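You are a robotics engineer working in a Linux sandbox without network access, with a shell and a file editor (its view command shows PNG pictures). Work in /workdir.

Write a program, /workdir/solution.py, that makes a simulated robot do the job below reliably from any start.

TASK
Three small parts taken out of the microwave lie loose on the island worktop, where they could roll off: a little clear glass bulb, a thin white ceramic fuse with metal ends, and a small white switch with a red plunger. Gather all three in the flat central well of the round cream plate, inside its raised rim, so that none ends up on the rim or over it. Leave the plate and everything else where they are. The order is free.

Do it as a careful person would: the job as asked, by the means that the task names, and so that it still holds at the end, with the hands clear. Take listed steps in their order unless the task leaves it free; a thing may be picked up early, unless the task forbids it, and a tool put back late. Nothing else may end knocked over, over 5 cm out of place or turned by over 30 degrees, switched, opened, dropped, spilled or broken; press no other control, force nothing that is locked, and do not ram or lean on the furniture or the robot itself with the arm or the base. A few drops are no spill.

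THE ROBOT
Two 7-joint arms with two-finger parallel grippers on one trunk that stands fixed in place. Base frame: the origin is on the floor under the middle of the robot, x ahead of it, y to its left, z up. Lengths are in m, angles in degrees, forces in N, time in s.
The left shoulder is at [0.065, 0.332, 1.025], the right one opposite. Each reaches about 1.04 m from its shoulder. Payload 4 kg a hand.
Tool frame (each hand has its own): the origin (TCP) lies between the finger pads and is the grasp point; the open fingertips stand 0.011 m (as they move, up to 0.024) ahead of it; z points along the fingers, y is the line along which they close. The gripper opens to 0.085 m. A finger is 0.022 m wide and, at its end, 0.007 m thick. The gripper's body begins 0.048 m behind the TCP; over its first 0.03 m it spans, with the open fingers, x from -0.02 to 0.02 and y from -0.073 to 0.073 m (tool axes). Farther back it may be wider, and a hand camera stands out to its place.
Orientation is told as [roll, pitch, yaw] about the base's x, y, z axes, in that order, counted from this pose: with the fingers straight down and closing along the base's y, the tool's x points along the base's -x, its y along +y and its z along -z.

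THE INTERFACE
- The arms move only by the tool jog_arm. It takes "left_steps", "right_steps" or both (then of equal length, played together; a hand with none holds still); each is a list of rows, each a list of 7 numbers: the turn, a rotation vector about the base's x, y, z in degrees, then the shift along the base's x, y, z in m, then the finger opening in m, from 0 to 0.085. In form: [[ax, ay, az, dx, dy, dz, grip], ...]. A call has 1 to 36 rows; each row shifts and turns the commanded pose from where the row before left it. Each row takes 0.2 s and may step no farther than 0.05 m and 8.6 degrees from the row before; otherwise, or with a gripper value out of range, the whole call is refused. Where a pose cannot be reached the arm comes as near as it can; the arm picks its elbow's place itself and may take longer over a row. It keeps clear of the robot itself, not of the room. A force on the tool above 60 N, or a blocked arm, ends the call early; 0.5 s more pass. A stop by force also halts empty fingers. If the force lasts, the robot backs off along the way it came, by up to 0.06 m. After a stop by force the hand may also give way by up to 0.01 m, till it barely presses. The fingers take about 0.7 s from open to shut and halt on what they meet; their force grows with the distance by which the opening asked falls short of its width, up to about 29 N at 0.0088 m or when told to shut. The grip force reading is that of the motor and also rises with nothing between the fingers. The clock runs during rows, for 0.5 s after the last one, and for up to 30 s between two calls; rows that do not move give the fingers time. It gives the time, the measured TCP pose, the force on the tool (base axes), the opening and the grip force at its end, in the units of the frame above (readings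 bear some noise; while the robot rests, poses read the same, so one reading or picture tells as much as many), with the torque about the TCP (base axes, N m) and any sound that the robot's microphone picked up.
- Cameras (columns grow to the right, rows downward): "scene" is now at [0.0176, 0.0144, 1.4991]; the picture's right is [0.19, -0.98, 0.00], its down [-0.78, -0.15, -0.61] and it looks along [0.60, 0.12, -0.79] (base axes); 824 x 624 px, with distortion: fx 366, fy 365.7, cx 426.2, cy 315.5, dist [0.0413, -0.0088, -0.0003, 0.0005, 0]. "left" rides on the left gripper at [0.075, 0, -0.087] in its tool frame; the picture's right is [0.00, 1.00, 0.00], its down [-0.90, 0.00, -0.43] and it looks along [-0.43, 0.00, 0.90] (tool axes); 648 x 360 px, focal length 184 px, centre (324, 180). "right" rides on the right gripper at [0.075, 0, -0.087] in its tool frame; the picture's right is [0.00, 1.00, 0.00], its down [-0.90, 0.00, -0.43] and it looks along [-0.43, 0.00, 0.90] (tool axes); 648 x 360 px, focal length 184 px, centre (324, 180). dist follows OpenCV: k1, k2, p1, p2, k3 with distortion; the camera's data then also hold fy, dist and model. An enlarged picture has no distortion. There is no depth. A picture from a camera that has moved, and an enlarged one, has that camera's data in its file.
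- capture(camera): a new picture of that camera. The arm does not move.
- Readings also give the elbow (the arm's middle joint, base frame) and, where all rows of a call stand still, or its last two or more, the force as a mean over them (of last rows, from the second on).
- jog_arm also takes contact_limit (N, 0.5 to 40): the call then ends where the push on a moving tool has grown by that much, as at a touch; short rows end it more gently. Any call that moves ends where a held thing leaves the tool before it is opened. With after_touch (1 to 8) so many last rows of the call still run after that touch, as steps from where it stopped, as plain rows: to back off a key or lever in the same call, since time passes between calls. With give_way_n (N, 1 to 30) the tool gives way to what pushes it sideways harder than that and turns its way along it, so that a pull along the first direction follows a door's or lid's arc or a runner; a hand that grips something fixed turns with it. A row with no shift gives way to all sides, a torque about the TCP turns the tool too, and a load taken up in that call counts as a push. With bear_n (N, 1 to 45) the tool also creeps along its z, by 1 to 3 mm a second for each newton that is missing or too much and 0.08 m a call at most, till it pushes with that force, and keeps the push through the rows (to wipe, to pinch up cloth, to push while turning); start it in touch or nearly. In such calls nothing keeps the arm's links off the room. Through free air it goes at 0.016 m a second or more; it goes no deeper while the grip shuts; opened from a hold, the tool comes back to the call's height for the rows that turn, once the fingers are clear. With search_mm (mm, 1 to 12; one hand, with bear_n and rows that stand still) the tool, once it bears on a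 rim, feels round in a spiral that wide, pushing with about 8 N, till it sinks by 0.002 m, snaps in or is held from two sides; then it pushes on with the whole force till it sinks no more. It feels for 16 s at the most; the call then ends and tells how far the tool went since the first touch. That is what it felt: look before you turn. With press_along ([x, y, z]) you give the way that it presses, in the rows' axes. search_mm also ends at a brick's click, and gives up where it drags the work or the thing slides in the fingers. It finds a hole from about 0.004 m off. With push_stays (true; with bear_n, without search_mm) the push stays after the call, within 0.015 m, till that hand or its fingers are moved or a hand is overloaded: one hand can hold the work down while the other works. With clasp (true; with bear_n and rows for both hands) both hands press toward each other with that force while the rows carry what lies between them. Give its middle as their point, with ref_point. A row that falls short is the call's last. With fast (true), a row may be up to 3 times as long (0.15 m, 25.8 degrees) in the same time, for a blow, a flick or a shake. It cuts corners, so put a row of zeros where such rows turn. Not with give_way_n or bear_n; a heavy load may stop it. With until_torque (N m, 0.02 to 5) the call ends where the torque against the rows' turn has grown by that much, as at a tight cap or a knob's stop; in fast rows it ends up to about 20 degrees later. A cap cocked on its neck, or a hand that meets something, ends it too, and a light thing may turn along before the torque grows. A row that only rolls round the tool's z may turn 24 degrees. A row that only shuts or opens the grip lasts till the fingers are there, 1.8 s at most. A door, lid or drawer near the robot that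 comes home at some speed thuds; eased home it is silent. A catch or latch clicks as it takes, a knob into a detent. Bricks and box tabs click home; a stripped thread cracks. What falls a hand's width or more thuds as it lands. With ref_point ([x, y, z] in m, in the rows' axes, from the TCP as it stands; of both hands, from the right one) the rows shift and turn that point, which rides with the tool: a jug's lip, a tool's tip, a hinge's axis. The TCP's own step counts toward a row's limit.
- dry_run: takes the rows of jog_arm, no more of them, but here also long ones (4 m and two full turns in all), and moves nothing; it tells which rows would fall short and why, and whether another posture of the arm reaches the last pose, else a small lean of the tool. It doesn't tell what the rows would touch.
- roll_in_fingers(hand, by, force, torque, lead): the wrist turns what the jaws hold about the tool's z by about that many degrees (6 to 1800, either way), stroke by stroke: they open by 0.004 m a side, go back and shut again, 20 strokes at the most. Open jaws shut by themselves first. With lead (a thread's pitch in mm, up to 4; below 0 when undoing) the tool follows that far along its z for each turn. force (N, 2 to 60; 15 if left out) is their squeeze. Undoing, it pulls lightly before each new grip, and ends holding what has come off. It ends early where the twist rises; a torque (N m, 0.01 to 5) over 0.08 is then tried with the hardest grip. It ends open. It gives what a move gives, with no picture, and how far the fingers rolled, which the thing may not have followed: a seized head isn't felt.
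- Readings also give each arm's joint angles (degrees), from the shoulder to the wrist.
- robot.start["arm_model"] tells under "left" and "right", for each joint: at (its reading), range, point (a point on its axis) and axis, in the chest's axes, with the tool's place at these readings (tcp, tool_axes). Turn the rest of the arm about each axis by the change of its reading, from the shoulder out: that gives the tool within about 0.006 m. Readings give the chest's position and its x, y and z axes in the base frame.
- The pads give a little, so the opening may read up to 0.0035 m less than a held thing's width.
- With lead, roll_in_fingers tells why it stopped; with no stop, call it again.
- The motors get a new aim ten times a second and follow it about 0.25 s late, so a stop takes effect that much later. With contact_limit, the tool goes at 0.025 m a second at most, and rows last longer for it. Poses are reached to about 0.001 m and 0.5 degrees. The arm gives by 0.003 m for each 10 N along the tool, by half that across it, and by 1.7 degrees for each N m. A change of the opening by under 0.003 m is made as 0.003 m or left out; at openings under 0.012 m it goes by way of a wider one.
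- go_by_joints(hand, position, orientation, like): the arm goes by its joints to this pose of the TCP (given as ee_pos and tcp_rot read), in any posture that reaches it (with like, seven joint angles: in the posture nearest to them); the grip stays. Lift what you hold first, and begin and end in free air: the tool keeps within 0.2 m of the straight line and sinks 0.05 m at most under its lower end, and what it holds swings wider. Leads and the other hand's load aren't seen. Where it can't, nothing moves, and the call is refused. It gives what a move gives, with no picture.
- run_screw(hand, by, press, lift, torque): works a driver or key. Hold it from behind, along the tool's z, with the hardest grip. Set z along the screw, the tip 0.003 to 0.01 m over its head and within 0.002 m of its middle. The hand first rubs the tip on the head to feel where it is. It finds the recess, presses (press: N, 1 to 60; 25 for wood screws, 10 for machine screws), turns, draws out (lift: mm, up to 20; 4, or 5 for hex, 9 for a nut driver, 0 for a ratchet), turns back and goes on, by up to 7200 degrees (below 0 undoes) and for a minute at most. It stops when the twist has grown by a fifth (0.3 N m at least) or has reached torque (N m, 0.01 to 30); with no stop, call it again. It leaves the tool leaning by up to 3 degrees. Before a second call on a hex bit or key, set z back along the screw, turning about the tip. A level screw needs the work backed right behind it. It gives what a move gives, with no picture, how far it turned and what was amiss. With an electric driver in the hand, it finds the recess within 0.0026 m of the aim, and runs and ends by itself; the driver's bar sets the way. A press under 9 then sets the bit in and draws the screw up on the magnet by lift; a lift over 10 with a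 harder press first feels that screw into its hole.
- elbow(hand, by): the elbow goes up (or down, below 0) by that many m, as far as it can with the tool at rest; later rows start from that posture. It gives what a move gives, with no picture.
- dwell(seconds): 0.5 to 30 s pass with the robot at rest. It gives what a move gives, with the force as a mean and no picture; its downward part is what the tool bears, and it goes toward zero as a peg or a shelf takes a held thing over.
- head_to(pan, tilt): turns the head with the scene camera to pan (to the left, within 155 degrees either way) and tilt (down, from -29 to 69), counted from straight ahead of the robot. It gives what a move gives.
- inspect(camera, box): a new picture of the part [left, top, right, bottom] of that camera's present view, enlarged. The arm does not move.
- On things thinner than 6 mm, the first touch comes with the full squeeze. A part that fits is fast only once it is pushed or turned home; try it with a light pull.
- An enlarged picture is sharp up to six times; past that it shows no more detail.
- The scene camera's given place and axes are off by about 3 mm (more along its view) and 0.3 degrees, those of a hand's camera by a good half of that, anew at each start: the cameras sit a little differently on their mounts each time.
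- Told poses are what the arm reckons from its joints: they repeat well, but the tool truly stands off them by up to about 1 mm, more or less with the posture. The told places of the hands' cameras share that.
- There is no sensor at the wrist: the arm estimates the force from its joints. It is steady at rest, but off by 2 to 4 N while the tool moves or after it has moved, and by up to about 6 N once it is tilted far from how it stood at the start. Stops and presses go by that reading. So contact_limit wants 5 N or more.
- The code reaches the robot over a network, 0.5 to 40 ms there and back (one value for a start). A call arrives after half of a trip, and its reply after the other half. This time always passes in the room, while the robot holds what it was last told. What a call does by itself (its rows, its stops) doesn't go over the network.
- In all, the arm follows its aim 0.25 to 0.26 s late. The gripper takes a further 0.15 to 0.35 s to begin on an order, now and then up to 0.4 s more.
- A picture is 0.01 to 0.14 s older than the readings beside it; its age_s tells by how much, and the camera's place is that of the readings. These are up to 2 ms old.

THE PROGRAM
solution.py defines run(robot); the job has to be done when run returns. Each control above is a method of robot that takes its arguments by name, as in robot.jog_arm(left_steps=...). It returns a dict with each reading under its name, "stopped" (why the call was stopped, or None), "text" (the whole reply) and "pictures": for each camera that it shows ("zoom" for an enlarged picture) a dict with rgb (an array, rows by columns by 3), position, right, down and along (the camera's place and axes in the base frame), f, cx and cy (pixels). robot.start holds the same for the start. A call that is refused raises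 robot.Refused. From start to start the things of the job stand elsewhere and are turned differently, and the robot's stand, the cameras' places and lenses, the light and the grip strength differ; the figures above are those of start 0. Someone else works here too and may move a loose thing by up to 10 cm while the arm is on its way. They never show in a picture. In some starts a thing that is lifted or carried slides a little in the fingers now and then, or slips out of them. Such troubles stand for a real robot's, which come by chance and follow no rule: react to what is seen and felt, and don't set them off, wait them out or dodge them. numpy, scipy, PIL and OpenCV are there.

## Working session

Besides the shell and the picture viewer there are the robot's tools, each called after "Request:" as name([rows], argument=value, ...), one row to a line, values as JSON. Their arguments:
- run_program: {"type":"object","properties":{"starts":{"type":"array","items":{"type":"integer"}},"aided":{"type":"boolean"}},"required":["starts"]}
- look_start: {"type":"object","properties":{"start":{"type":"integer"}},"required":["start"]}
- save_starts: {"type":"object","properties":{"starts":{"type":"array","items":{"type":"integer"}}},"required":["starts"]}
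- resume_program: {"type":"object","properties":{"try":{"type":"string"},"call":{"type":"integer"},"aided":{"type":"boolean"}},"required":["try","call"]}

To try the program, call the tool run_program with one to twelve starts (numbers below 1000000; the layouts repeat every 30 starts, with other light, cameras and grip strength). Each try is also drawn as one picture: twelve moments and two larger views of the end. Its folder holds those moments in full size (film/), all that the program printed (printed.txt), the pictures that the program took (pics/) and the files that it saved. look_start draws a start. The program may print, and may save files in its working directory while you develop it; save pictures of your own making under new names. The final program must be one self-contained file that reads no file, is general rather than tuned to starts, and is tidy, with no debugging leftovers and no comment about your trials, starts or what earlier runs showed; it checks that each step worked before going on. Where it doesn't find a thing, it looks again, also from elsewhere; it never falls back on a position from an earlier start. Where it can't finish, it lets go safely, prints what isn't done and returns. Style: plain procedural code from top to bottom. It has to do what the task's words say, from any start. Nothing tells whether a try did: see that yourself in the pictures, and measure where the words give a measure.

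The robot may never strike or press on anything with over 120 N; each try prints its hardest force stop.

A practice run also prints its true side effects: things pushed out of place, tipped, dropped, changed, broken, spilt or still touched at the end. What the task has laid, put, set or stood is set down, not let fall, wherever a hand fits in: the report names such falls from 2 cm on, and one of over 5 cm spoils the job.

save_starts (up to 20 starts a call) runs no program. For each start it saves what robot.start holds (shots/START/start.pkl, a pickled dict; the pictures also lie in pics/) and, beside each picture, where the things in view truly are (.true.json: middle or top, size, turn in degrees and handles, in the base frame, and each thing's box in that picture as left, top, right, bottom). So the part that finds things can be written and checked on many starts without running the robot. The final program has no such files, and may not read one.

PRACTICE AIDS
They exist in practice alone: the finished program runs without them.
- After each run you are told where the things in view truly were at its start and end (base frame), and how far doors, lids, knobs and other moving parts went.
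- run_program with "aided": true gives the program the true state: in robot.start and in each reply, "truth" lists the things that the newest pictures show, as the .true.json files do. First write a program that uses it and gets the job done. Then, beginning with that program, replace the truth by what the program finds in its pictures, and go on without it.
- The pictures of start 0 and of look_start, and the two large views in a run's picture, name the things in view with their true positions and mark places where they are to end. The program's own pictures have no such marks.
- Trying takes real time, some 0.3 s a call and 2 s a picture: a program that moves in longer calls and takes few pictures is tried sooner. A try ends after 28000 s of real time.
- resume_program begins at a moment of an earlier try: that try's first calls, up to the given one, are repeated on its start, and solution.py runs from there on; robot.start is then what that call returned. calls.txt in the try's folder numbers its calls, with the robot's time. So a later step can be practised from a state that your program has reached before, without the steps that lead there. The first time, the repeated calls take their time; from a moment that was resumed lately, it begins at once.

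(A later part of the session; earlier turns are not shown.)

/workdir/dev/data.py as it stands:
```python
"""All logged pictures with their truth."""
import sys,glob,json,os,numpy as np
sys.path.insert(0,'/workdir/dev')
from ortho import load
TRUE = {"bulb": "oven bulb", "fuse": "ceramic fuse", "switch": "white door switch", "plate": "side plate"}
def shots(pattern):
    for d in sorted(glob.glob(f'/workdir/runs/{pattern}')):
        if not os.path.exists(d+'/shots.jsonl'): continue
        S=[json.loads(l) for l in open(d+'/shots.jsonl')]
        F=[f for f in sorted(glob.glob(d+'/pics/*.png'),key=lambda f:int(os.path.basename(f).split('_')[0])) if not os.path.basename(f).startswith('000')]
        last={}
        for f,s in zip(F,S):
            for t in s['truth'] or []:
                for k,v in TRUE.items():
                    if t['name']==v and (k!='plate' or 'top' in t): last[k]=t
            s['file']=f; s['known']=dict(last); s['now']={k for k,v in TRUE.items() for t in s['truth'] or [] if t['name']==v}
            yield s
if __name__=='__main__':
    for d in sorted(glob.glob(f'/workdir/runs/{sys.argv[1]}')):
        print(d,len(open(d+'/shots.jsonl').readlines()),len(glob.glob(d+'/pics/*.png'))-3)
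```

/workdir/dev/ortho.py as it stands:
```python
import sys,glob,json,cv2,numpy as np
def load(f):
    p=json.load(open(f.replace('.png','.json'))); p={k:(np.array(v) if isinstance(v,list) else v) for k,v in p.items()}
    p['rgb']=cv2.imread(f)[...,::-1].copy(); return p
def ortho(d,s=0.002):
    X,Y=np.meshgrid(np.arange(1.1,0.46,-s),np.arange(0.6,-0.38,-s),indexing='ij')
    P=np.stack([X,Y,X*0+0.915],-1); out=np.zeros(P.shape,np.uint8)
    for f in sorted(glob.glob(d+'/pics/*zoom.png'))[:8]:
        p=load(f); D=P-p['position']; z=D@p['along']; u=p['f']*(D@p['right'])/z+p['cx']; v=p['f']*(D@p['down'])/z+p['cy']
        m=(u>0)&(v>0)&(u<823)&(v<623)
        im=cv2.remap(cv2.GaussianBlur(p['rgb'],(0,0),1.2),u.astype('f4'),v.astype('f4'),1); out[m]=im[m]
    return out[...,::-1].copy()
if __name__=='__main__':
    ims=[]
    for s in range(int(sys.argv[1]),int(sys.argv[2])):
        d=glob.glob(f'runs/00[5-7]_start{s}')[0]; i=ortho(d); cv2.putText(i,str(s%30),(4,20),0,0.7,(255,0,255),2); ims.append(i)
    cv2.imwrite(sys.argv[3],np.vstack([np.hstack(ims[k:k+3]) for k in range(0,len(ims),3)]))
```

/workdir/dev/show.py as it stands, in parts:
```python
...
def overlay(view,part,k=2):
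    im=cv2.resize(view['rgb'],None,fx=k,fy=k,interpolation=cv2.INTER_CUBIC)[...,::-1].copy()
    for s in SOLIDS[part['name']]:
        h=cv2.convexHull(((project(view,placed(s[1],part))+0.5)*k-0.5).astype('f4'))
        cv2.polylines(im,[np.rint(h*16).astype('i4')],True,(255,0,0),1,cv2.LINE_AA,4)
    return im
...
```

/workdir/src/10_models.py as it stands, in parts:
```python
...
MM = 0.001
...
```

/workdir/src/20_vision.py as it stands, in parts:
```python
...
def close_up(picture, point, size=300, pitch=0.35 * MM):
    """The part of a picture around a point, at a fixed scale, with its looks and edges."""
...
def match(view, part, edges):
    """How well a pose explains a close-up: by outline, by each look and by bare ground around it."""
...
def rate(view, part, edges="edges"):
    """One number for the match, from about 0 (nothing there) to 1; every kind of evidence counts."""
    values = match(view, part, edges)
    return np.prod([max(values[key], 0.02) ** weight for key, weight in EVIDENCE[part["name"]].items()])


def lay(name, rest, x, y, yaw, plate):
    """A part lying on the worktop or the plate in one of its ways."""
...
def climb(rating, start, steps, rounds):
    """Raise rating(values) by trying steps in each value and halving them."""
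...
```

```bash
cd /workdir; python3 dev/sum.py 010; cat runs/010_start16/printed.txt
```

```text
start13 surveys 4 l/end/t30 l/sid/t20 r/sid/t50 END t 220.7 failures 0 left []
     57 short   move left [0.633  0.0649 0.9382] -3 20 err [-0.2 -0.   3.4] J [ 16.  39. -24.  78.  32.  52. -46.] F [-1.3, 
start14 surveys 4 l/end/t55 l/sid/t25 r/sid/t30 END t 213.6 failures 0 left []
start15 surveys 4 l/end/t25 l/sid/t20 r/sid/t20 END t 216.2 failures 0 left []
start16 surveys 5 l/end/t10 l/sid/t0 r/sid/t35 END t 266.0 failures 1 left []
     55 short   move left [0.6631 0.0154 0.9448] -29 10 err [0.2 0.1 3.8] J [ 21.  50. -17.  50.  14.  72.  -6.] F [-1.5, -1
     86 short   move left [0.6859 0.3815 0.974 ] -74 0 err [ 0.3  0.9 -3.4] J [-13.  51. -24.  45.  18.  88.  70.] F [-0.1, 
     94 short   move left [0.6263 0.0134 0.9412] -29 0 err [-0.  -0.3  3.2] J [ 25.  54. -15.  42.  12.  86.  -5.] F [-1.8, 
start17 surveys 4 l/bes/t30 l/sid/t25 r/sid/t20 END t 223.4 failures 0 left []
start18 surveys 4 l/bes/t25 l/sid/t10 r/sid/t45 END t 211.9 failures 0 left []
start19 surveys 5 l/end/t30 l/sid/t20 l/sid/t50 r/sid/t25 END t 281.7 failures 1 left []
     30 short   move left [0.7523 0.0224 0.9444] -25 30 err [-0.  -0.   3.4] J [ 13.  48. -23.  62.  25.  43. -13.] F [0.2, 
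     57 short   move left [0.8087 0.3356 0.9382] 15 20 err [ 0.3 -0.9  3.7] J [ -2.  54. -11.  45.  16.  63. -23.] F [0.2, 1
     61 short   move left [0.8092 0.3365 0.9763] 15 20 err [-0.8 -1.8 -4.3] J [ -2.  53. -11.  40.  16.  69. -22.] F [-0.3, 
     93 short   move left [0.8093 0.3332 0.9354] 15 50 err [0.4 0.5 3.8] J [ 13.  42.  11.  88.  75.  10. -93.] F [-2.1, 2.3
     97 short   move left [0.8102 0.3332 0.9737] 15 50 err [-1.2  0.4 -3.7] J [  6.  39.  -0.  86.  66.  18. -79.] F [0.5, 1
start20 surveys 4 l/end/t25 l/sid/t20 r/sid/t40 END t 220.6 failures 0 left []
     60 short   move left [0.7259 0.162  0.9762] -74 20 err [ 0.8  0.8 -3.4] J [ -4.  54. -29.  43.   6.  77.  61.] F [0.9, 
     68 short   move left [ 0.6309 -0.0126  0.9443] -31 20 err [-0.7 -0.1  3.1] J [ 25.  40. -10.  72.   9.  49.  -6.] F [0.
start21 surveys 4 l/end/t30 l/sid/t20 r/sid/t25 END t 212.0 failures 0 left []
     65 short   move left [ 7.072e-01 -6.000e-04  9.440e-01] -12 20 err [0.3 0.1 4.1] J [ 32.  49.   7.  53.   1.  60. -17.]
     102 short   move right [ 0.7394 -0.0477  0.9558] 55 25 err [0.5 0.1 3.6] J [  4.  53. -33.  51.  14.  59.  30.] F [-2.4,
start22 surveys 5 l/end/t15 l/sid/t5 l/sid/t5 r/sid/t5 END t 267.1 failures 0 left []
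     54 short   move left [0.6728 0.254  0.9368] -49 5 err [-0.2 -0.8  3.2] J [ -5.  46. -23.  60.  14.  73.  34.] F [0.6, 3
     58   move left [0.6722 0.2526 0.9748] -49 5 err [ 0.3  1.6 -3.4]  F [2.8, 3.1, 1.6] w 0.0 25.7 t 124.3 stopped in row 3 (left hand): the held thing left the tool; the comman
     59 slid fuse [-2.  -1.5 31.3] tilt 18->90
     84 short   move left [0.6736 0.2553 0.9368] -51 5 err [ 0.1 -0.5  3.1] J [ -5.  46. -23.  59.  14.  73.  37.] F [-0.1, 
All three parts are in the well of the plate.
```

```bash
cd /workdir; f() { sed -n "$2" runs/$1/log.txt | grep -v "tip\|^plate sc" | sed 's/J \[[^]]*\]//; s/stopped in row/STOP/; s/(left hand): the force on the tool.*//; s/ \[\]$//' | cut -c1-175; echo; }; f 010_start16 '6,26p'; f 010_start19 '54,76p;93,99p'; grep -h "^  move" runs/0{09,10}*/log.txt | python3 -c "
import sys,re
F=[]
for l in sys.stdin:
    f=eval(re.search(r'F (\[.*?\])',l).group(1)); F.append((f[2],'stopped' in l))
print(sorted(F)[-12:])"
```

```text
  move left [0.523  0.361  1.0612] 32 10 err [ 0.1 -0.1 -0.8]  F [0.4, -1.0, -0.4] w 0.0703 0.0 t 45.9 None
grip {'cost': -1.3832, 'hand': 'left', 'kind': 'ends', 'width': 0.036, 'opening': 0.05, 'position': [0.6002, 0.3706, 0.942], 'heading': 32.0, 'tilt': 10, 'hold': 0.811}
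  move left [0.5928 0.366  0.9912] 32 10 err [ 0.4  0.  -0.6]  F [-1.2, -1.7, -0.4] w 0.0703 0.0 t 48.0 None
close look switch [0.6107 0.372  0.923 ] yaw 122 rest 0 score 0.74 ba0.96 br0.80 ou0.65 re0.91 wh0.83 ERR [1.7 1.  0. ] tilt 0 dyaw 0
grip {'cost': -1.2947, 'hand': 'left', 'kind': 'ends', 'width': 0.036, 'opening': 0.05, 'position': [0.6122, 0.3729, 0.942], 'heading': 32.0, 'tilt': 10, 'hold': 0.811}
  move left [0.6049 0.3683 0.9912] 32 10 err [-0.1 -0.4 -0.8]  F [-0.6, -0.1, -0.3] w 0.0703 0.1 t 50.0 None
close look switch [0.6107 0.3719 0.923 ] yaw 122 rest 0 score 0.74 ba0.92 br0.82 ou0.68 re0.90 wh0.79 ERR [1.7 0.9 0. ] tilt 0 dyaw 0
  fingers 0.049999999999999996 0.0504 0.1 [-0.8, -0.9, -0.4] None
  move left [0.6071 0.3695 0.9764] 32 10 err [-0.5  0.2 -1.3]  F [-1.0, -0.2, 0.5] w 0.0504 0.0 t 54.1 None
  move left [0.6122 0.3728 0.942 ] 32 10 err [ 0.1 -0.1  0.7]  F [-0.6, -1.3, 0.8] w 0.0504 0.0 t 56.4 None
  peek [('switch', [0.588, 0.443, 0.923], [13.7, -72.5, 21.9], 86.0, 0), ('fuse', [0.686, 0.386, 0.918], [63.9, 28.2, 36.5], -75.0, 0)]
  fingers 0.028999999999999998 0.0293 0.1 [0.0, -2.0, -0.4] None
  fingers 0.045 0.0451 0.1 [0.0, -1.9, -0.3] None
  move left [0.6122 0.3728 0.9435] 32 10 err [ 0.1 -0.1  0.6]  F [0.0, -1.8, -0.6] w 0.0451 0.0 t 60.8 None
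  move left [0.604  0.3679 0.9976] 32 10 err [ 0.1 -0.7  0.7]  F [0.2, -1.4, -1.1] w 0.0451 0.0 t 62.7 None
  move left [0.512  0.3619 1.1293] 32 10 err [-0.1 -0.3  1.6]  F [-0.6, 0.1, -2.4] w 0.0451 0.1 t 64.6 None

close look fuse [0.8151 0.3373 0.9181] yaw 15 rest 0 score 0.75 ba0.97 me0.84 ou0.58 pa1.00 wh0.89 ERR [ 3.1 -2.7  0.1] tilt 0 dyaw 0
  fingers 0.0203 0.0208 0.0 [-2.5, 1.1, -0.3] None
  move left [0.7972 0.3325 0.975 ] 15 20 err [-0.1  0.3 -0.9]  F [-2.6, 1.1, 0.2] w 0.0208 0.1 t 121.4 None
  move left [0.8087 0.3356 0.9452] 15 20 err [-0.3 -0.7 -0.7]  F [1.2, 1.8, 0.0] w 0.0208 0.1 t 123.7 None
  move left [0.8087 0.3356 0.9382] 15 20 err [ 0.3 -0.9  3.7]  F [0.2, 1.7, 3.9] w 0.0208 0.4 t 126.0 None
  peek [('fuse', [0.812, 0.34, 0.918], [-4.1, -4.4, 23.9], -165.0, 0)]
  fingers 0.0 0.0065 33.8 [-0.8, 3.1, 4.1] None
  peek [('fuse', [0.813, 0.339, 0.919], [-3.9, -1.5, 23.0], -165.0, 14)]
  move left [0.8092 0.3365 0.9763] 15 20 err [-0.8 -1.8 -4.3]  F [-0.3, 0.5, -3.2] w 0.0065 33.4 t 129.3 None
  move left [0.8084 0.3347 0.9763] 15 20 err [ 0.2 -0.3  0.6]  F [-1.0, 1.7, -3.1] w 0.0065 33.5 t 130.2 None
  move left [0.8086 0.3351 0.9763] 15 20 err [-0.1  0.4  0.4]  F [-1.7, 1.6, -2.0] w 0.0065 33.7 t 131.4 None
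  move left [0.8087 0.3356 0.9763] 15 20 err [ 0.8 -0.1  0.2]  F [-0.9, 0.7, -3.6] w 0.0065 33.2 t 132.3 None
  move left [0.8087 0.3356 0.9765] 15 20 err [0.7 0.  0. ]  F [-0.9, 0.8, -3.6] w 0.0065 33.6 t 133.2 None
  move left [0.8087 0.3356 0.9482] 15 20 err [ 1.   0.2 12.2]  F [0.8, 2.2, 0.0] w 0.0065 33.2 t 135.1 STOP 7 
  move left [0.8097 0.3358 0.9382] 15 20 err [-0.3 -0.2  3.8]  F [-1.0, 0.4, 2.1] w 0.0065 33.4 t 140.9 STOP 26 
  peek [('fuse', [0.813, 0.338, 0.919], [-4.1, -1.5, 23.0], -165.0, 14)]
  fingers 0.0153 0.016 0.1 [-0.8, 0.5, 1.3] None
  move left [0.8094 0.3357 0.9435] 15 20 err [-0.1  0.3 -0.4]  F [-0.4, 0.7, 0.3] w 0.016 0.1 t 143.5 None
  move left [0.7911 0.3311 0.9951] 15 20 err [-0.3  0.3  0.3]  F [0.1, 0.4, -3.5] w 0.016 0.1 t 145.5 None
  peek
  move left [0.6969 0.3311 1.1297] 15 20 err [-0.3  0.6  0.7]  F [1.0, 1.2, -2.6] w 0.016 0.1 t 147.4 None
survey scene plate [0.728 0.014] ERR [-5.  1.] tilt None 
  move left [0.8093 0.3332 0.9424] 15 50 err [-0.3 -0.  -0.3]  F [-1.4, 2.0, -1.2] w 0.02 0.2 t 191.4 None
  move left [0.8093 0.3332 0.9354] 15 50 err [0.4 0.5 3.8]  F [-2.1, 2.3, 3.2] w 0.02 0.2 t 193.7 None
  peek [('fuse', [0.813, 0.338, 0.918], [-13.6, -3.3, 16.8], -165.0, 18)]
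  fingers 0.0 0.0065 33.3 [-0.9, 1.2, 1.9] None
  peek [('fuse', [0.813, 0.336, 0.918], [-14.2, -2.0, 16.1], -165.0, 20)]
  move left [0.8102 0.3332 0.9737] 15 50 err [-1.2  0.4 -3.7]  F [0.5, 1.8, -3.9] w 0.0065 33.2 t 197.3 None
  move left [0.7578 0.1787 0.9737] 10 50 err [ 0.2 -1.1 -0.4]  F [0.5, 2.4, -1.9] w 0.0065 33.5 t 200.1 None

[(4.7, False), (4.7, True), (4.8, False), (5.3, False), (5.3, False), (5.8, False), (6.0, False), (6.1, False), (6.1, False), (6.3, False), (6.4, False), (6.8, False)]
```

```bash
cd /workdir; export OMP_NUM_THREADS=1 OPENBLAS_NUM_THREADS=1; cat > dev/test_last.py <<'E'
import sys; sys.path.insert(0,'/workdir/dev')
from data import *
from show import *
R=[]; prev=None
S=list(shots(sys.argv[1]))
for s,n in zip(S,S[1:]):
    h=s['cam']
    if h=='scene' or s['kind']!='zoom' or n['cam']!=h or n['kind']!='zoom': continue
    w,w2=s['r'][h+'_opening'],n['r'][h+'_opening']
    if not(w<0.06 and 0.01<w-w2<0.0165): continue
    pos=np.array(s['r'][h+'_ee_pos']); name=min(s['now']-{'plate'},key=lambda k:np.linalg.norm(pos-s['known'][k]['centre']),default=None)
    if not name: continue
    t=s['known'][name]; p=load(s['file']); v=close_up(p,np.array(t['centre'])); rest=int(name=='switch' and t['tilt']>30)
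    f=lambda q:rate(v,lay(name,rest,*q,None)); q0=np.array([*t['centre'][:2],t['yaw']])
    sc,q=climb(f,q0,[2*MM,2*MM,4],2)
    # displaced starts
    off=[climb(f,q0+[0.012*np.cos(a),0.012*np.sin(a),20],[2*MM,2*MM,4],2) for a in np.arange(0,6.2,0.8)]
    bad=max([o[0] for o,a in zip(off,np.arange(0,6.2,0.8)) if np.linalg.norm(o[1][:2]-q0[:2]-[0.012*np.cos(a),0.012*np.sin(a)])<0.005],default=0)
    part=lay(name,rest,*q,None)
    R.append((name,sc,np.round((q-q0)*[1000,1000,1],1),bad,s['file'][14:],{k[:2]:round(float(x),2) for k,x in match(v,part,'edges').items()},overlay(v,part,1)[50:250,50:250]))
ims=[]
for name in ('switch','fuse','bulb'):
    r=sorted([x for x in R if x[0]==name],key=lambda x:x[1])
    print(name,len(r),np.round(np.percentile([x[1] for x in r],[0,20,50]),2),'shift',np.abs([x[2] for x in r]).max(0),'bad',np.round(np.percentile([x[3] for x in r],[50,90,100]),2),r[0][5])
    ims.append(np.hstack([x[6] for x in r[:7]]))
cv2.imwrite('/tmp/a.png',np.vstack(ims))
E
python3 dev/test_last.py '0[01][890]*'
```

```text
switch 26 [0.02 0.63 0.69] shift [4. 4. 4.] bad [0.19 0.23 0.3 ] {'ou': -0.0, 'ba': 0.0, 're': 0.01, 'wh': 0.0, 'br': 0.44}
fuse 26 [0.24 0.53 0.6 ] shift [2. 4. 2.] bad [0.25 0.41 0.45] {'ou': 0.3, 'ba': 0.19, 'wh': 0.47, 'me': 0.35, 'pa': 0.16}
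bulb 15 [0.3  0.47 0.65] shift [ 3.  2. 12.] bad [0.05 0.11 0.12] {'ou': 0.57, 'ba': 0.88, 'br': 0.08, 'wi': 0.76}
```

View /tmp/a.png

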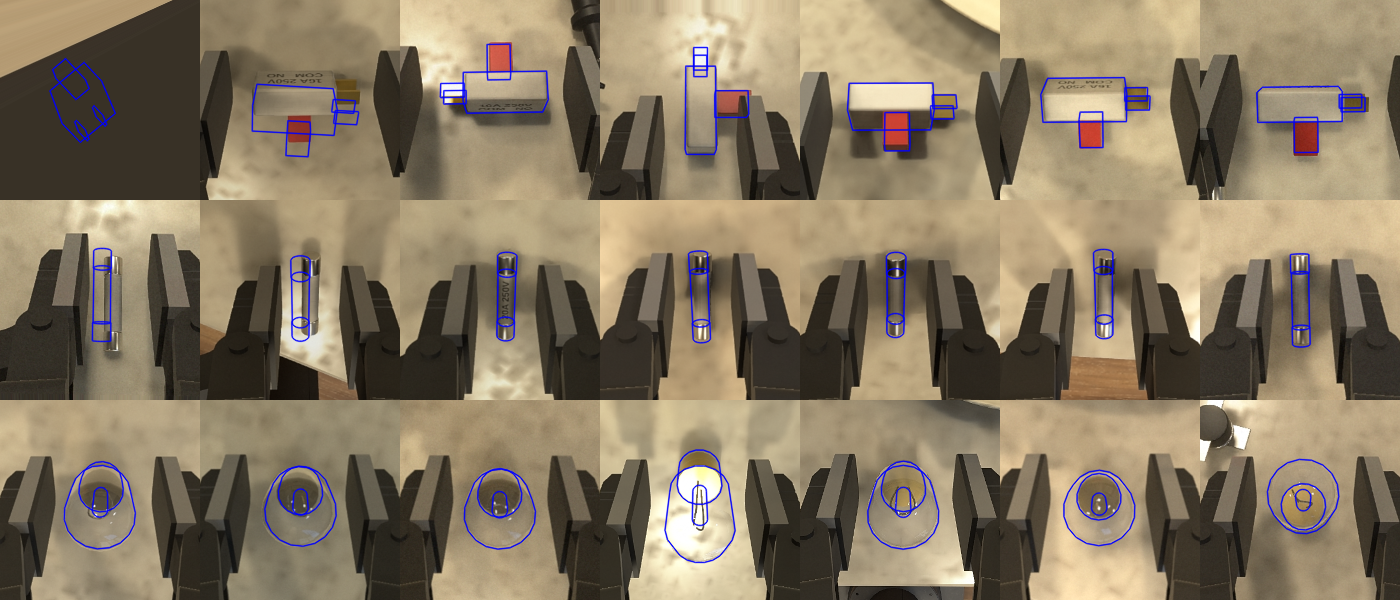

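```bash
cd /workdir && cat build.sh && wc -l src/*.py && cat src/10_models.py src/20_vision.py
```

```text
#!/bin/bash
cd /workdir
if [ "$1" = final ]; then cat src/[1-8]*.py | grep -v '# DEV$' > solution.py; else cat src/*.py > solution.py; fi
python3 -m py_compile solution.py
   76 src/10_models.py
  271 src/20_vision.py
   96 src/30_survey.py
  175 src/40_plan.py
  376 src/50_act.py
   35 src/90_dev.py
 1029 total
"""Gather the bulb, the fuse and the switch in the well of the plate.

The head camera finds the plate and the parts.  Each part is measured again by a hand camera,
gripped, carried low and set down by touch.  The worktop is surveyed anew after every move, until
all three parts are seen inside the well.
"""
import itertools

import cv2
import numpy as np
from scipy import ndimage
from scipy.spatial import cKDTree
from scipy.spatial.transform import Rotation

MM = 0.001
UP = np.array([0.0, 0.0, 1.0])
WORKTOP = 0.915
PLATE_RADIUS, WELL_RADIUS = 0.0995, 0.0585
RIM_HEIGHT, WELL_HEIGHT = 0.020, 0.006
SURE = 0.55  # the least score at which a part counts as seen


# ---------------------------------------------------------------- shapes of the parts

def turn(axis, degrees):
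    """Rotation matrix about 'x', 'y' or 'z'."""
    return Rotation.from_euler(axis, degrees, degrees=True).as_matrix()


def lattice(xs, ys, zs):
    """All points with these coordinates (given in mm, returned in m)."""
    return np.array(list(itertools.product(xs, ys, zs)), float) * MM


def rod(*sections):
    """Corner points of a round solid along x, from its (x, radius) sections in mm."""
    angles = np.radians(np.arange(0, 360, 20))
    return np.array([[x, r * np.cos(a), r * np.sin(a)] for x, r in sections for a in angles]) * MM


# Each solid is (look, corner points, side of the part's main body that it sits on).
SOLIDS = {
    "switch": [("red", lattice((-6, 2), (-16, -5), (0, 6)), (0, -1, 0)),
               ("white", lattice((-18, 10), (-5, 5), (-8, 8)), (0, 0, 0)),
               ("brass", lattice((10, 18), (-2.4, 2.4), (3.6, 4.4)), (1, 0, 0.01)),
               ("brass", lattice((10, 18), (-2.4, 2.4), (-4.4, -3.6)), (1, 0, -0.01))],
    "fuse": [("white", rod((-9.8, 3.0), (9.8, 3.0)), (0, 0, 0)),
             ("metal", rod((9.8, 3.15), (16, 3.15)), (1, 0, 0)),
             ("metal", rod((-16, 3.15), (-9.8, 3.15)), (-1, 0, 0))],
    "bulb": [("brass", rod((-26, 8.5), (-12, 8.5)), (0, 0, 0)),
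             ("wire", rod((-8, 2.5), (10, 2.5)), (1, 0, 0)),
             ("glass", rod((-12, 8.5), (-7, 11), (16, 11), (22, 8), (26, 1)), (1, 0, 0))],
}
CORNERS = {name: np.vstack([solid[1] for solid in solids]) for name, solids in SOLIDS.items()}

# The ways in which each part can lie, the likeliest first.
RESTS = {
    "switch": [turn("x", roll) for roll in (0, 36, -90, 180)] + [turn("y", -90)],
    "fuse": [np.eye(3)],
    "bulb": [turn("y", -90), turn("y", -7)],
}


def ground(xy, plate):
    """Height of the worktop or of the plate under these places."""
    if plate is None:
        return np.full(np.shape(xy)[:-1], WORKTOP)
    radius = np.linalg.norm(xy - plate, axis=-1)
    return WORKTOP + np.interp(radius, [WELL_RADIUS, PLATE_RADIUS], [WELL_HEIGHT, RIM_HEIGHT], right=0)


def placed(points, part):
    """Points of a part's own frame in the base frame."""
    return points @ part["axes"].T + part["centre"]


# ---------------------------------------------------------------- pictures

def project(view, points):
    """Pixels at which points of the base frame appear."""
    offset = np.asarray(points) - view["position"]
    depth = np.maximum(offset @ view["along"], 1e-3)
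    x, y = offset @ view["right"] / depth, offset @ view["down"] / depth
    if "dist" in view:
        square = np.minimum(x * x + y * y, 3.0)
        bend = 1 + view["dist"][0] * square + view["dist"][1] * square ** 2
        x, y = x * bend, y * bend
    return np.stack([view["f"] * x + view["cx"], view["f"] * y + view["cy"]], -1)


def at_height(view, pixels, z):
    """Where the rays through pixels of an undistorted picture reach the height z."""
    x, y = np.moveaxis((np.asarray(pixels) - [view["cx"], view["cy"]]) / view["f"], -1, 0)
    rays = view["along"] + x[..., None] * view["right"] + y[..., None] * view["down"]
    return view["position"] + rays * ((z - view["position"][2]) / np.minimum(rays[..., 2:], -0.05))


def level_grid(low, high, pitch, z):
    """A grid of points at one height; its rows follow x and its columns y."""
    x, y = np.meshgrid(np.arange(low[0], high[0], pitch), np.arange(low[1], high[1], pitch), indexing="ij")
    return np.dstack([x, y, np.full_like(x, z)])


def resample(view, image, points):
    """What an image that belongs to a view shows at a grid of points."""
    pixels = project(view, points).astype(np.float32)
    return cv2.remap(image, pixels[..., 0], pixels[..., 1], cv2.INTER_LINEAR, borderMode=cv2.BORDER_REPLICATE)


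def log_colours(rgb, blur):
    return cv2.GaussianBlur(np.log(rgb.astype(np.float32) + 8), (0, 0), blur)


def ramp(values, low, high):
    return np.clip((values - low) / (high - low), 0, 1)


def looks(rgb):
    """For each pixel, how much it has each look, judged against the cream ground around it."""
    colours = log_colours(rgb, 0.7)
    coarse = colours[::3, ::3].reshape(-1, 3)
    cream = (coarse.mean(1) > np.percentile(coarse.mean(1), 85) - 0.5) & (np.ptp(coarse, axis=1) < 0.8)
    r, g, b = cv2.split(colours - np.median(coarse[cream] if cream.any() else coarse, axis=0))
    light, yellow = (r + g + b) / 3, (r + g) / 2 - b
    red = ramp(r - g, 0.26, 0.46)
    brass = ramp(yellow, 0.05, 0.14) * ramp(r - g, 0.4, 0.25) * ramp(light, -1.7, -1.3)
    plain = ramp(np.abs(r - g), 0.3, 0.18) * ramp(yellow, 0.3, 0.16) * ramp(yellow, -0.7, -0.5)
    detail = cv2.GaussianBlur(np.abs(light - cv2.GaussianBlur(light, (0, 0), 1.3)), (0, 0), 1.5)
    sharp = ramp(detail - np.median(detail), 0.006, 0.022)
    thin = cv2.morphologyEx(light, cv2.MORPH_BLACKHAT, np.ones((5, 5)))
    return {"red": red,
            "brass": cv2.morphologyEx(brass, cv2.MORPH_CLOSE, np.ones((7, 7))),
            "white": ramp(yellow, 0.04, -0.08) * ramp(light, -0.9, -0.5) * plain,
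            "metal": sharp * (0.7 + 0.3 * ramp(light, 0.0, -0.25)) * ramp(light, -1.6, -1.2) * plain,
            "wire": cv2.dilate(ramp(thin, 0.08, 0.18), np.ones((17, 17))) * ramp(light, -1.2, -0.8),
            "sharp": sharp,
            "bare": ramp(light, -1.0, -0.7) * (1 - sharp) * plain}


def edge_field(rgb, blur, faint):
    """Edge direction as (cos, sin) of twice its angle; the length falls to 0 for faint edges."""
    colours = log_colours(rgb, blur)
    gx, gy = (cv2.Sobel(colours, cv2.CV_32F, *order, scale=1 / 8) for order in ((1, 0), (0, 1)))
    xx, yy, xy = (gx * gx).mean(-1), (gy * gy).mean(-1), (gx * gy).mean(-1)
    return np.dstack([xx - yy, 2 * xy]) / (xx + yy + faint ** 2)[..., None]


def close_up(picture, point, size=300, pitch=0.35 * MM):
    """The part of a picture around a point, at a fixed scale, with its looks and edges."""
    distance = np.linalg.norm(point - picture["position"])
    along = (point - picture["position"]) / distance
    right = np.cross(picture["down"], along)
    right /= np.linalg.norm(right)
    down = np.cross(along, right)
    steps = (np.arange(size) - size / 2) * pitch
    rgb = resample(picture, picture["rgb"], point + steps[None, :, None] * right + steps[:, None, None] * down)
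    edges = edge_field(rgb, 1.0, 0.015)
    return {"position": picture["position"], "right": right, "down": down, "along": along, "rgb": rgb,
            "f": distance / pitch, "cx": size / 2, "cy": size / 2, "looks": looks(rgb),
            "edges": cv2.GaussianBlur(edges, (0, 0), 0.8), "soft edges": cv2.GaussianBlur(edges, (0, 0), 2.5)}


# ---------------------------------------------------------------- finding the parts

EVIDENCE = {"switch": {"outline": 0.45, "red": 0.125, "white": 0.25, "brass": 0.2, "bare": 0.125},
            "fuse": {"outline": 0.3, "white": 0.4, "metal": 0.4, "pattern": 0.1, "bare": 0.1},
            "bulb": {"outline": 0.4, "brass": 0.35, "wire": 0.35, "bare": 0.2}}
FUSE_AXIS = lattice(np.concatenate([np.linspace(x - 2, x + 2, 5) for x in (-25, -13, 0, 13, 25)]), [0], [0])


def outline_points(polygon):
    """Evenly spaced points on a convex polygon, with their outward normals."""
    sides = np.roll(polygon, -1, axis=0) - polygon
    lengths = np.hypot(*sides.T) + 1e-9
    ends = np.cumsum(lengths)
    at = np.arange(1.0, ends[-1], 2.0)
    side = np.searchsorted(ends, at)
    along = sides[side] / lengths[side, None]
    return polygon[side] + along * (at - ends[side] + lengths[side])[:, None], along[:, ::-1] * [1, -1]


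def pixel_values(image, points):
    column, row = np.clip(np.rint(points).astype(int), 0, len(image) - 1).T
    return image[row, column]


def draw(view, part):
    """A picture of the numbers of the part's solids (0 is none), and the outline of each solid."""
    solids = SOLIDS[part["name"]]
    toward = (view["position"] - part["centre"]) @ part["axes"]
    labels = np.zeros(view["rgb"].shape[:2], np.uint8)
    polygons = [cv2.convexHull(project(view, placed(s[1], part)).astype(np.float32))[:, 0] for s in solids]
    for i in np.argsort([-np.inf if look == "glass" else toward @ side for look, _, side in solids]):
        cv2.fillConvexPoly(labels, np.rint(polygons[i] * 16).astype(np.int32), int(i) + 1, shift=4)
    return labels, polygons


def match(view, part, edges):
    """How well a pose explains a close-up: by outline, by each look and by bare ground around it."""
    labels, polygons = draw(view, part)
    sums = {"outline": np.array([0.0, 1.0]), "bare": np.array([0.0, 1.0])}
    for i, (look, _, _) in enumerate(SOLIDS[part["name"]]):
        points, normals = outline_points(polygons[i])
        shown = pixel_values(labels, points - 1.2 * normals) == i + 1
        points, normals = points[shown], normals[shown]
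        if look != "wire" and len(points):
            where = points.astype(np.float32)[None]
            field = cv2.remap(view[edges], where[..., 0], where[..., 1], cv2.INTER_LINEAR)[0]
            agreement = field[:, 0] * (2 * normals[:, 0] ** 2 - 1) + field[:, 1] * 2 * normals.prod(1)
            sums["outline"] += np.array([agreement.sum(), len(points)]) * (0.3 if look == "glass" else 1.0)
            around = points + 9 * normals
            around = around[pixel_values(labels, around) == 0]
            sums["bare"] += pixel_values(view["looks"]["bare"], around).sum(), len(around)
        if look != "glass":
            mask = cv2.compare(labels, i + 1, cv2.CMP_EQ)
            area = cv2.countNonZero(mask)
            value = cv2.mean(view["looks"][look], mask)[0]
            if look in ("red", "brass") and len(points):
                value -= pixel_values(view["looks"][look], points + 4 * normals).mean()
            sums[look] = sums.get(look, 0) + np.array([value * area + 10, area + 40])
    values = {key: total / count for key, (total, count) in sums.items()}
    if part["name"] == "switch":
        values["brass"] = 0.4 + 0.6 * values["brass"]  # the terminals may mirror the light
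    if part["name"] == "fuse":  # unlike a shaft or a handle, it is smooth in the middle and ends twice
        axis = project(view, placed(FUSE_AXIS, part))
        before, cap, middle, other_cap, after = pixel_values(view["looks"]["sharp"], axis).reshape(5, -1).mean(1)
        values["pattern"] = min(cap, other_cap) * (1 - max(before, after)) * (1 - 0.6 * middle)
    return values


def rate(view, part, edges="edges"):
    """One number for the match, from about 0 (nothing there) to 1; every kind of evidence counts."""
    values = match(view, part, edges)
    return np.prod([max(values[key], 0.02) ** weight for key, weight in EVIDENCE[part["name"]].items()])


def lay(name, rest, x, y, yaw, plate):
    """A part lying on the worktop or the plate in one of its ways."""
    xy = np.array([x, y])
    axes = turn("z", yaw) @ RESTS[name][rest]
    if plate is not None and WELL_RADIUS < np.linalg.norm(xy - plate) < PLATE_RADIUS:
        outward = np.append(xy - plate, 0) / np.linalg.norm(xy - plate)
        slope = np.arctan2(RIM_HEIGHT - WELL_HEIGHT, PLATE_RADIUS - WELL_RADIUS)
        axes = Rotation.from_rotvec(np.cross(outward, UP) * slope).as_matrix() @ axes
    foot = (CORNERS[name] @ RESTS[name][rest][2]).min()
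    return {"name": name, "rest": rest, "yaw": yaw, "axes": axes,
            "centre": np.array([x, y, ground(xy, plate) - foot])}


def climb(rating, start, steps, rounds):
    """Raise rating(values) by trying steps in each value and halving them."""
    best, values, steps = rating(start), np.array(start, float), np.array(steps, float)
    for _ in range(rounds):
        for _ in range(6):
            before = best
            for change in np.vstack([np.diag(steps), -np.diag(steps)]):
                tried = rating(values + change)
                if tried > best:
                    best, values = tried, values + change
            if best == before:
                break
        steps /= 2
    return best, values


def fit(picture, name, solid, pixel, plate):
    """The best pose of a part of which this solid shows at this pixel, with its score."""
    spot = at_height(picture, pixel, WORKTOP + 6 * MM)
    spot = at_height(picture, pixel, ground(spot[:2], plate) + 6 * MM)
    view = close_up(picture, spot)
    mark = SOLIDS[name][solid][1].mean(0)

    def posed(rest, values):
        x, y, yaw = values
        offset = turn("z", yaw) @ RESTS[name][rest] @ mark
        return lay(name, rest, x - offset[0], y - offset[1], yaw, plate)

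    def rough(rest, values):
        return rate(view, posed(rest, values), "soft edges")

    guesses = []
    for rest in range(len(RESTS[name])):
        z = placed(mark, posed(rest, [*spot[:2], 0]))[2]
        under = at_height(picture, pixel, z)[:2]
        for yaw in range(0, {("bulb", 0): 1, ("fuse", 0): 180}.get((name, rest), 360), 15):
            seen = cv2.moments(cv2.compare(draw(view, posed(rest, [*under, yaw]))[0], solid + 1, cv2.CMP_EQ))
            if seen["m00"] > 0:
                middle = at_height(view, np.array([seen["m10"], seen["m01"]]) / seen["m00"], z)[:2]
                values = [*(2 * under - middle), yaw]
                guesses.append((rough(rest, values), rest, values))
    guesses.sort(key=lambda guess: -guess[0])
    best = {"score": 0.0}
    for score, rest, values in guesses[:5]:
        if score < guesses[0][0] - 0.15:
            break
        score, values = climb(lambda v: rough(rest, v), values, [2 * MM, 2 * MM, 7], 2)
        if score < 0.3:
            continue
        score, values = climb(lambda v: rate(view, posed(rest, v)), values, [1 * MM, 1 * MM, 4], 4)
        score -= 0.02 * (rest > 0)
        if score > best["score"]:
            best = dict(posed(rest, values), score=score)
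    best["match"] = match(view, best, "edges") if "name" in best else {}  # DEV
    return best


def fuse_pattern(white, sharp):
    """On maps of 1 mm a cell: how well a pale bar with two glinting ends fits, at its best angle."""
    def at(image, along, across):
        x, y, _ = turn("z", angle) @ (along, across, 0)
        return np.roll(image, (round(x), round(y)), (0, 1))

    best = np.zeros_like(white)
    for angle in range(0, 180, 10):
        body = sum(at(white, along, 0) - (at(white, along, 9) + at(white, along, -9)) / 2 for along in (-5, 5)) / 2
        caps = np.minimum(at(sharp, 13, 0), at(sharp, -13, 0))
        beyond = sum(at(sharp, *place) for place in ((26, 0), (-26, 0), (0, 13), (0, -13))) / 2
        best = np.maximum(best, (body + caps - beyond - sharp / 3) / 2)
    return best


def spots(picture, name):
    """Where a part might be: pairs of one of its solids and the pixel at which that seems to show."""
    size = picture["rgb"].shape[1::-1]
    corners = at_height(picture, list(itertools.product((0, size[0]), (0, size[1]))), WORKTOP)[:, :2]
    low, high = np.clip([corners.min(0), corners.max(0)], (0.3, -0.8), (1.3, 0.9))
    grid = level_grid(low, high + 0.01, MM, WORKTOP + 4 * MM)
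    pixels = project(picture, grid)

    def spread(look, mm):
        return cv2.GaussianBlur(resample(picture, picture["looks"][look], grid), (0, 0), mm)

    if name == "fuse":
        patches = [fuse_pattern(spread("white", 1.3), spread("sharp", 1.3))]
    elif name == "switch":
        patches = [spread("red", 2.5) - 3 * spread("red", 12), spread("white", 5) - 1.2 * spread("white", 16)]
    else:
        patches = [spread("brass", 5) - 1.3 * spread("brass", 16)]
    allowed = (spread("bare", 25) > 0.3) & (pixels > 0).all(-1) & (pixels < size).all(-1)
    found = []
    for solid, patch in enumerate(patches):
        peaks = (patch == ndimage.maximum_filter(patch, 25)) & (patch > 0.12) & allowed
        found += [(solid, pixel) for pixel in pixels[peaks][np.argsort(-patch[peaks])[:3]]]
        picture["dbg", name, solid] = (grid[peaks], patch[peaks])  # DEV
    return found
```

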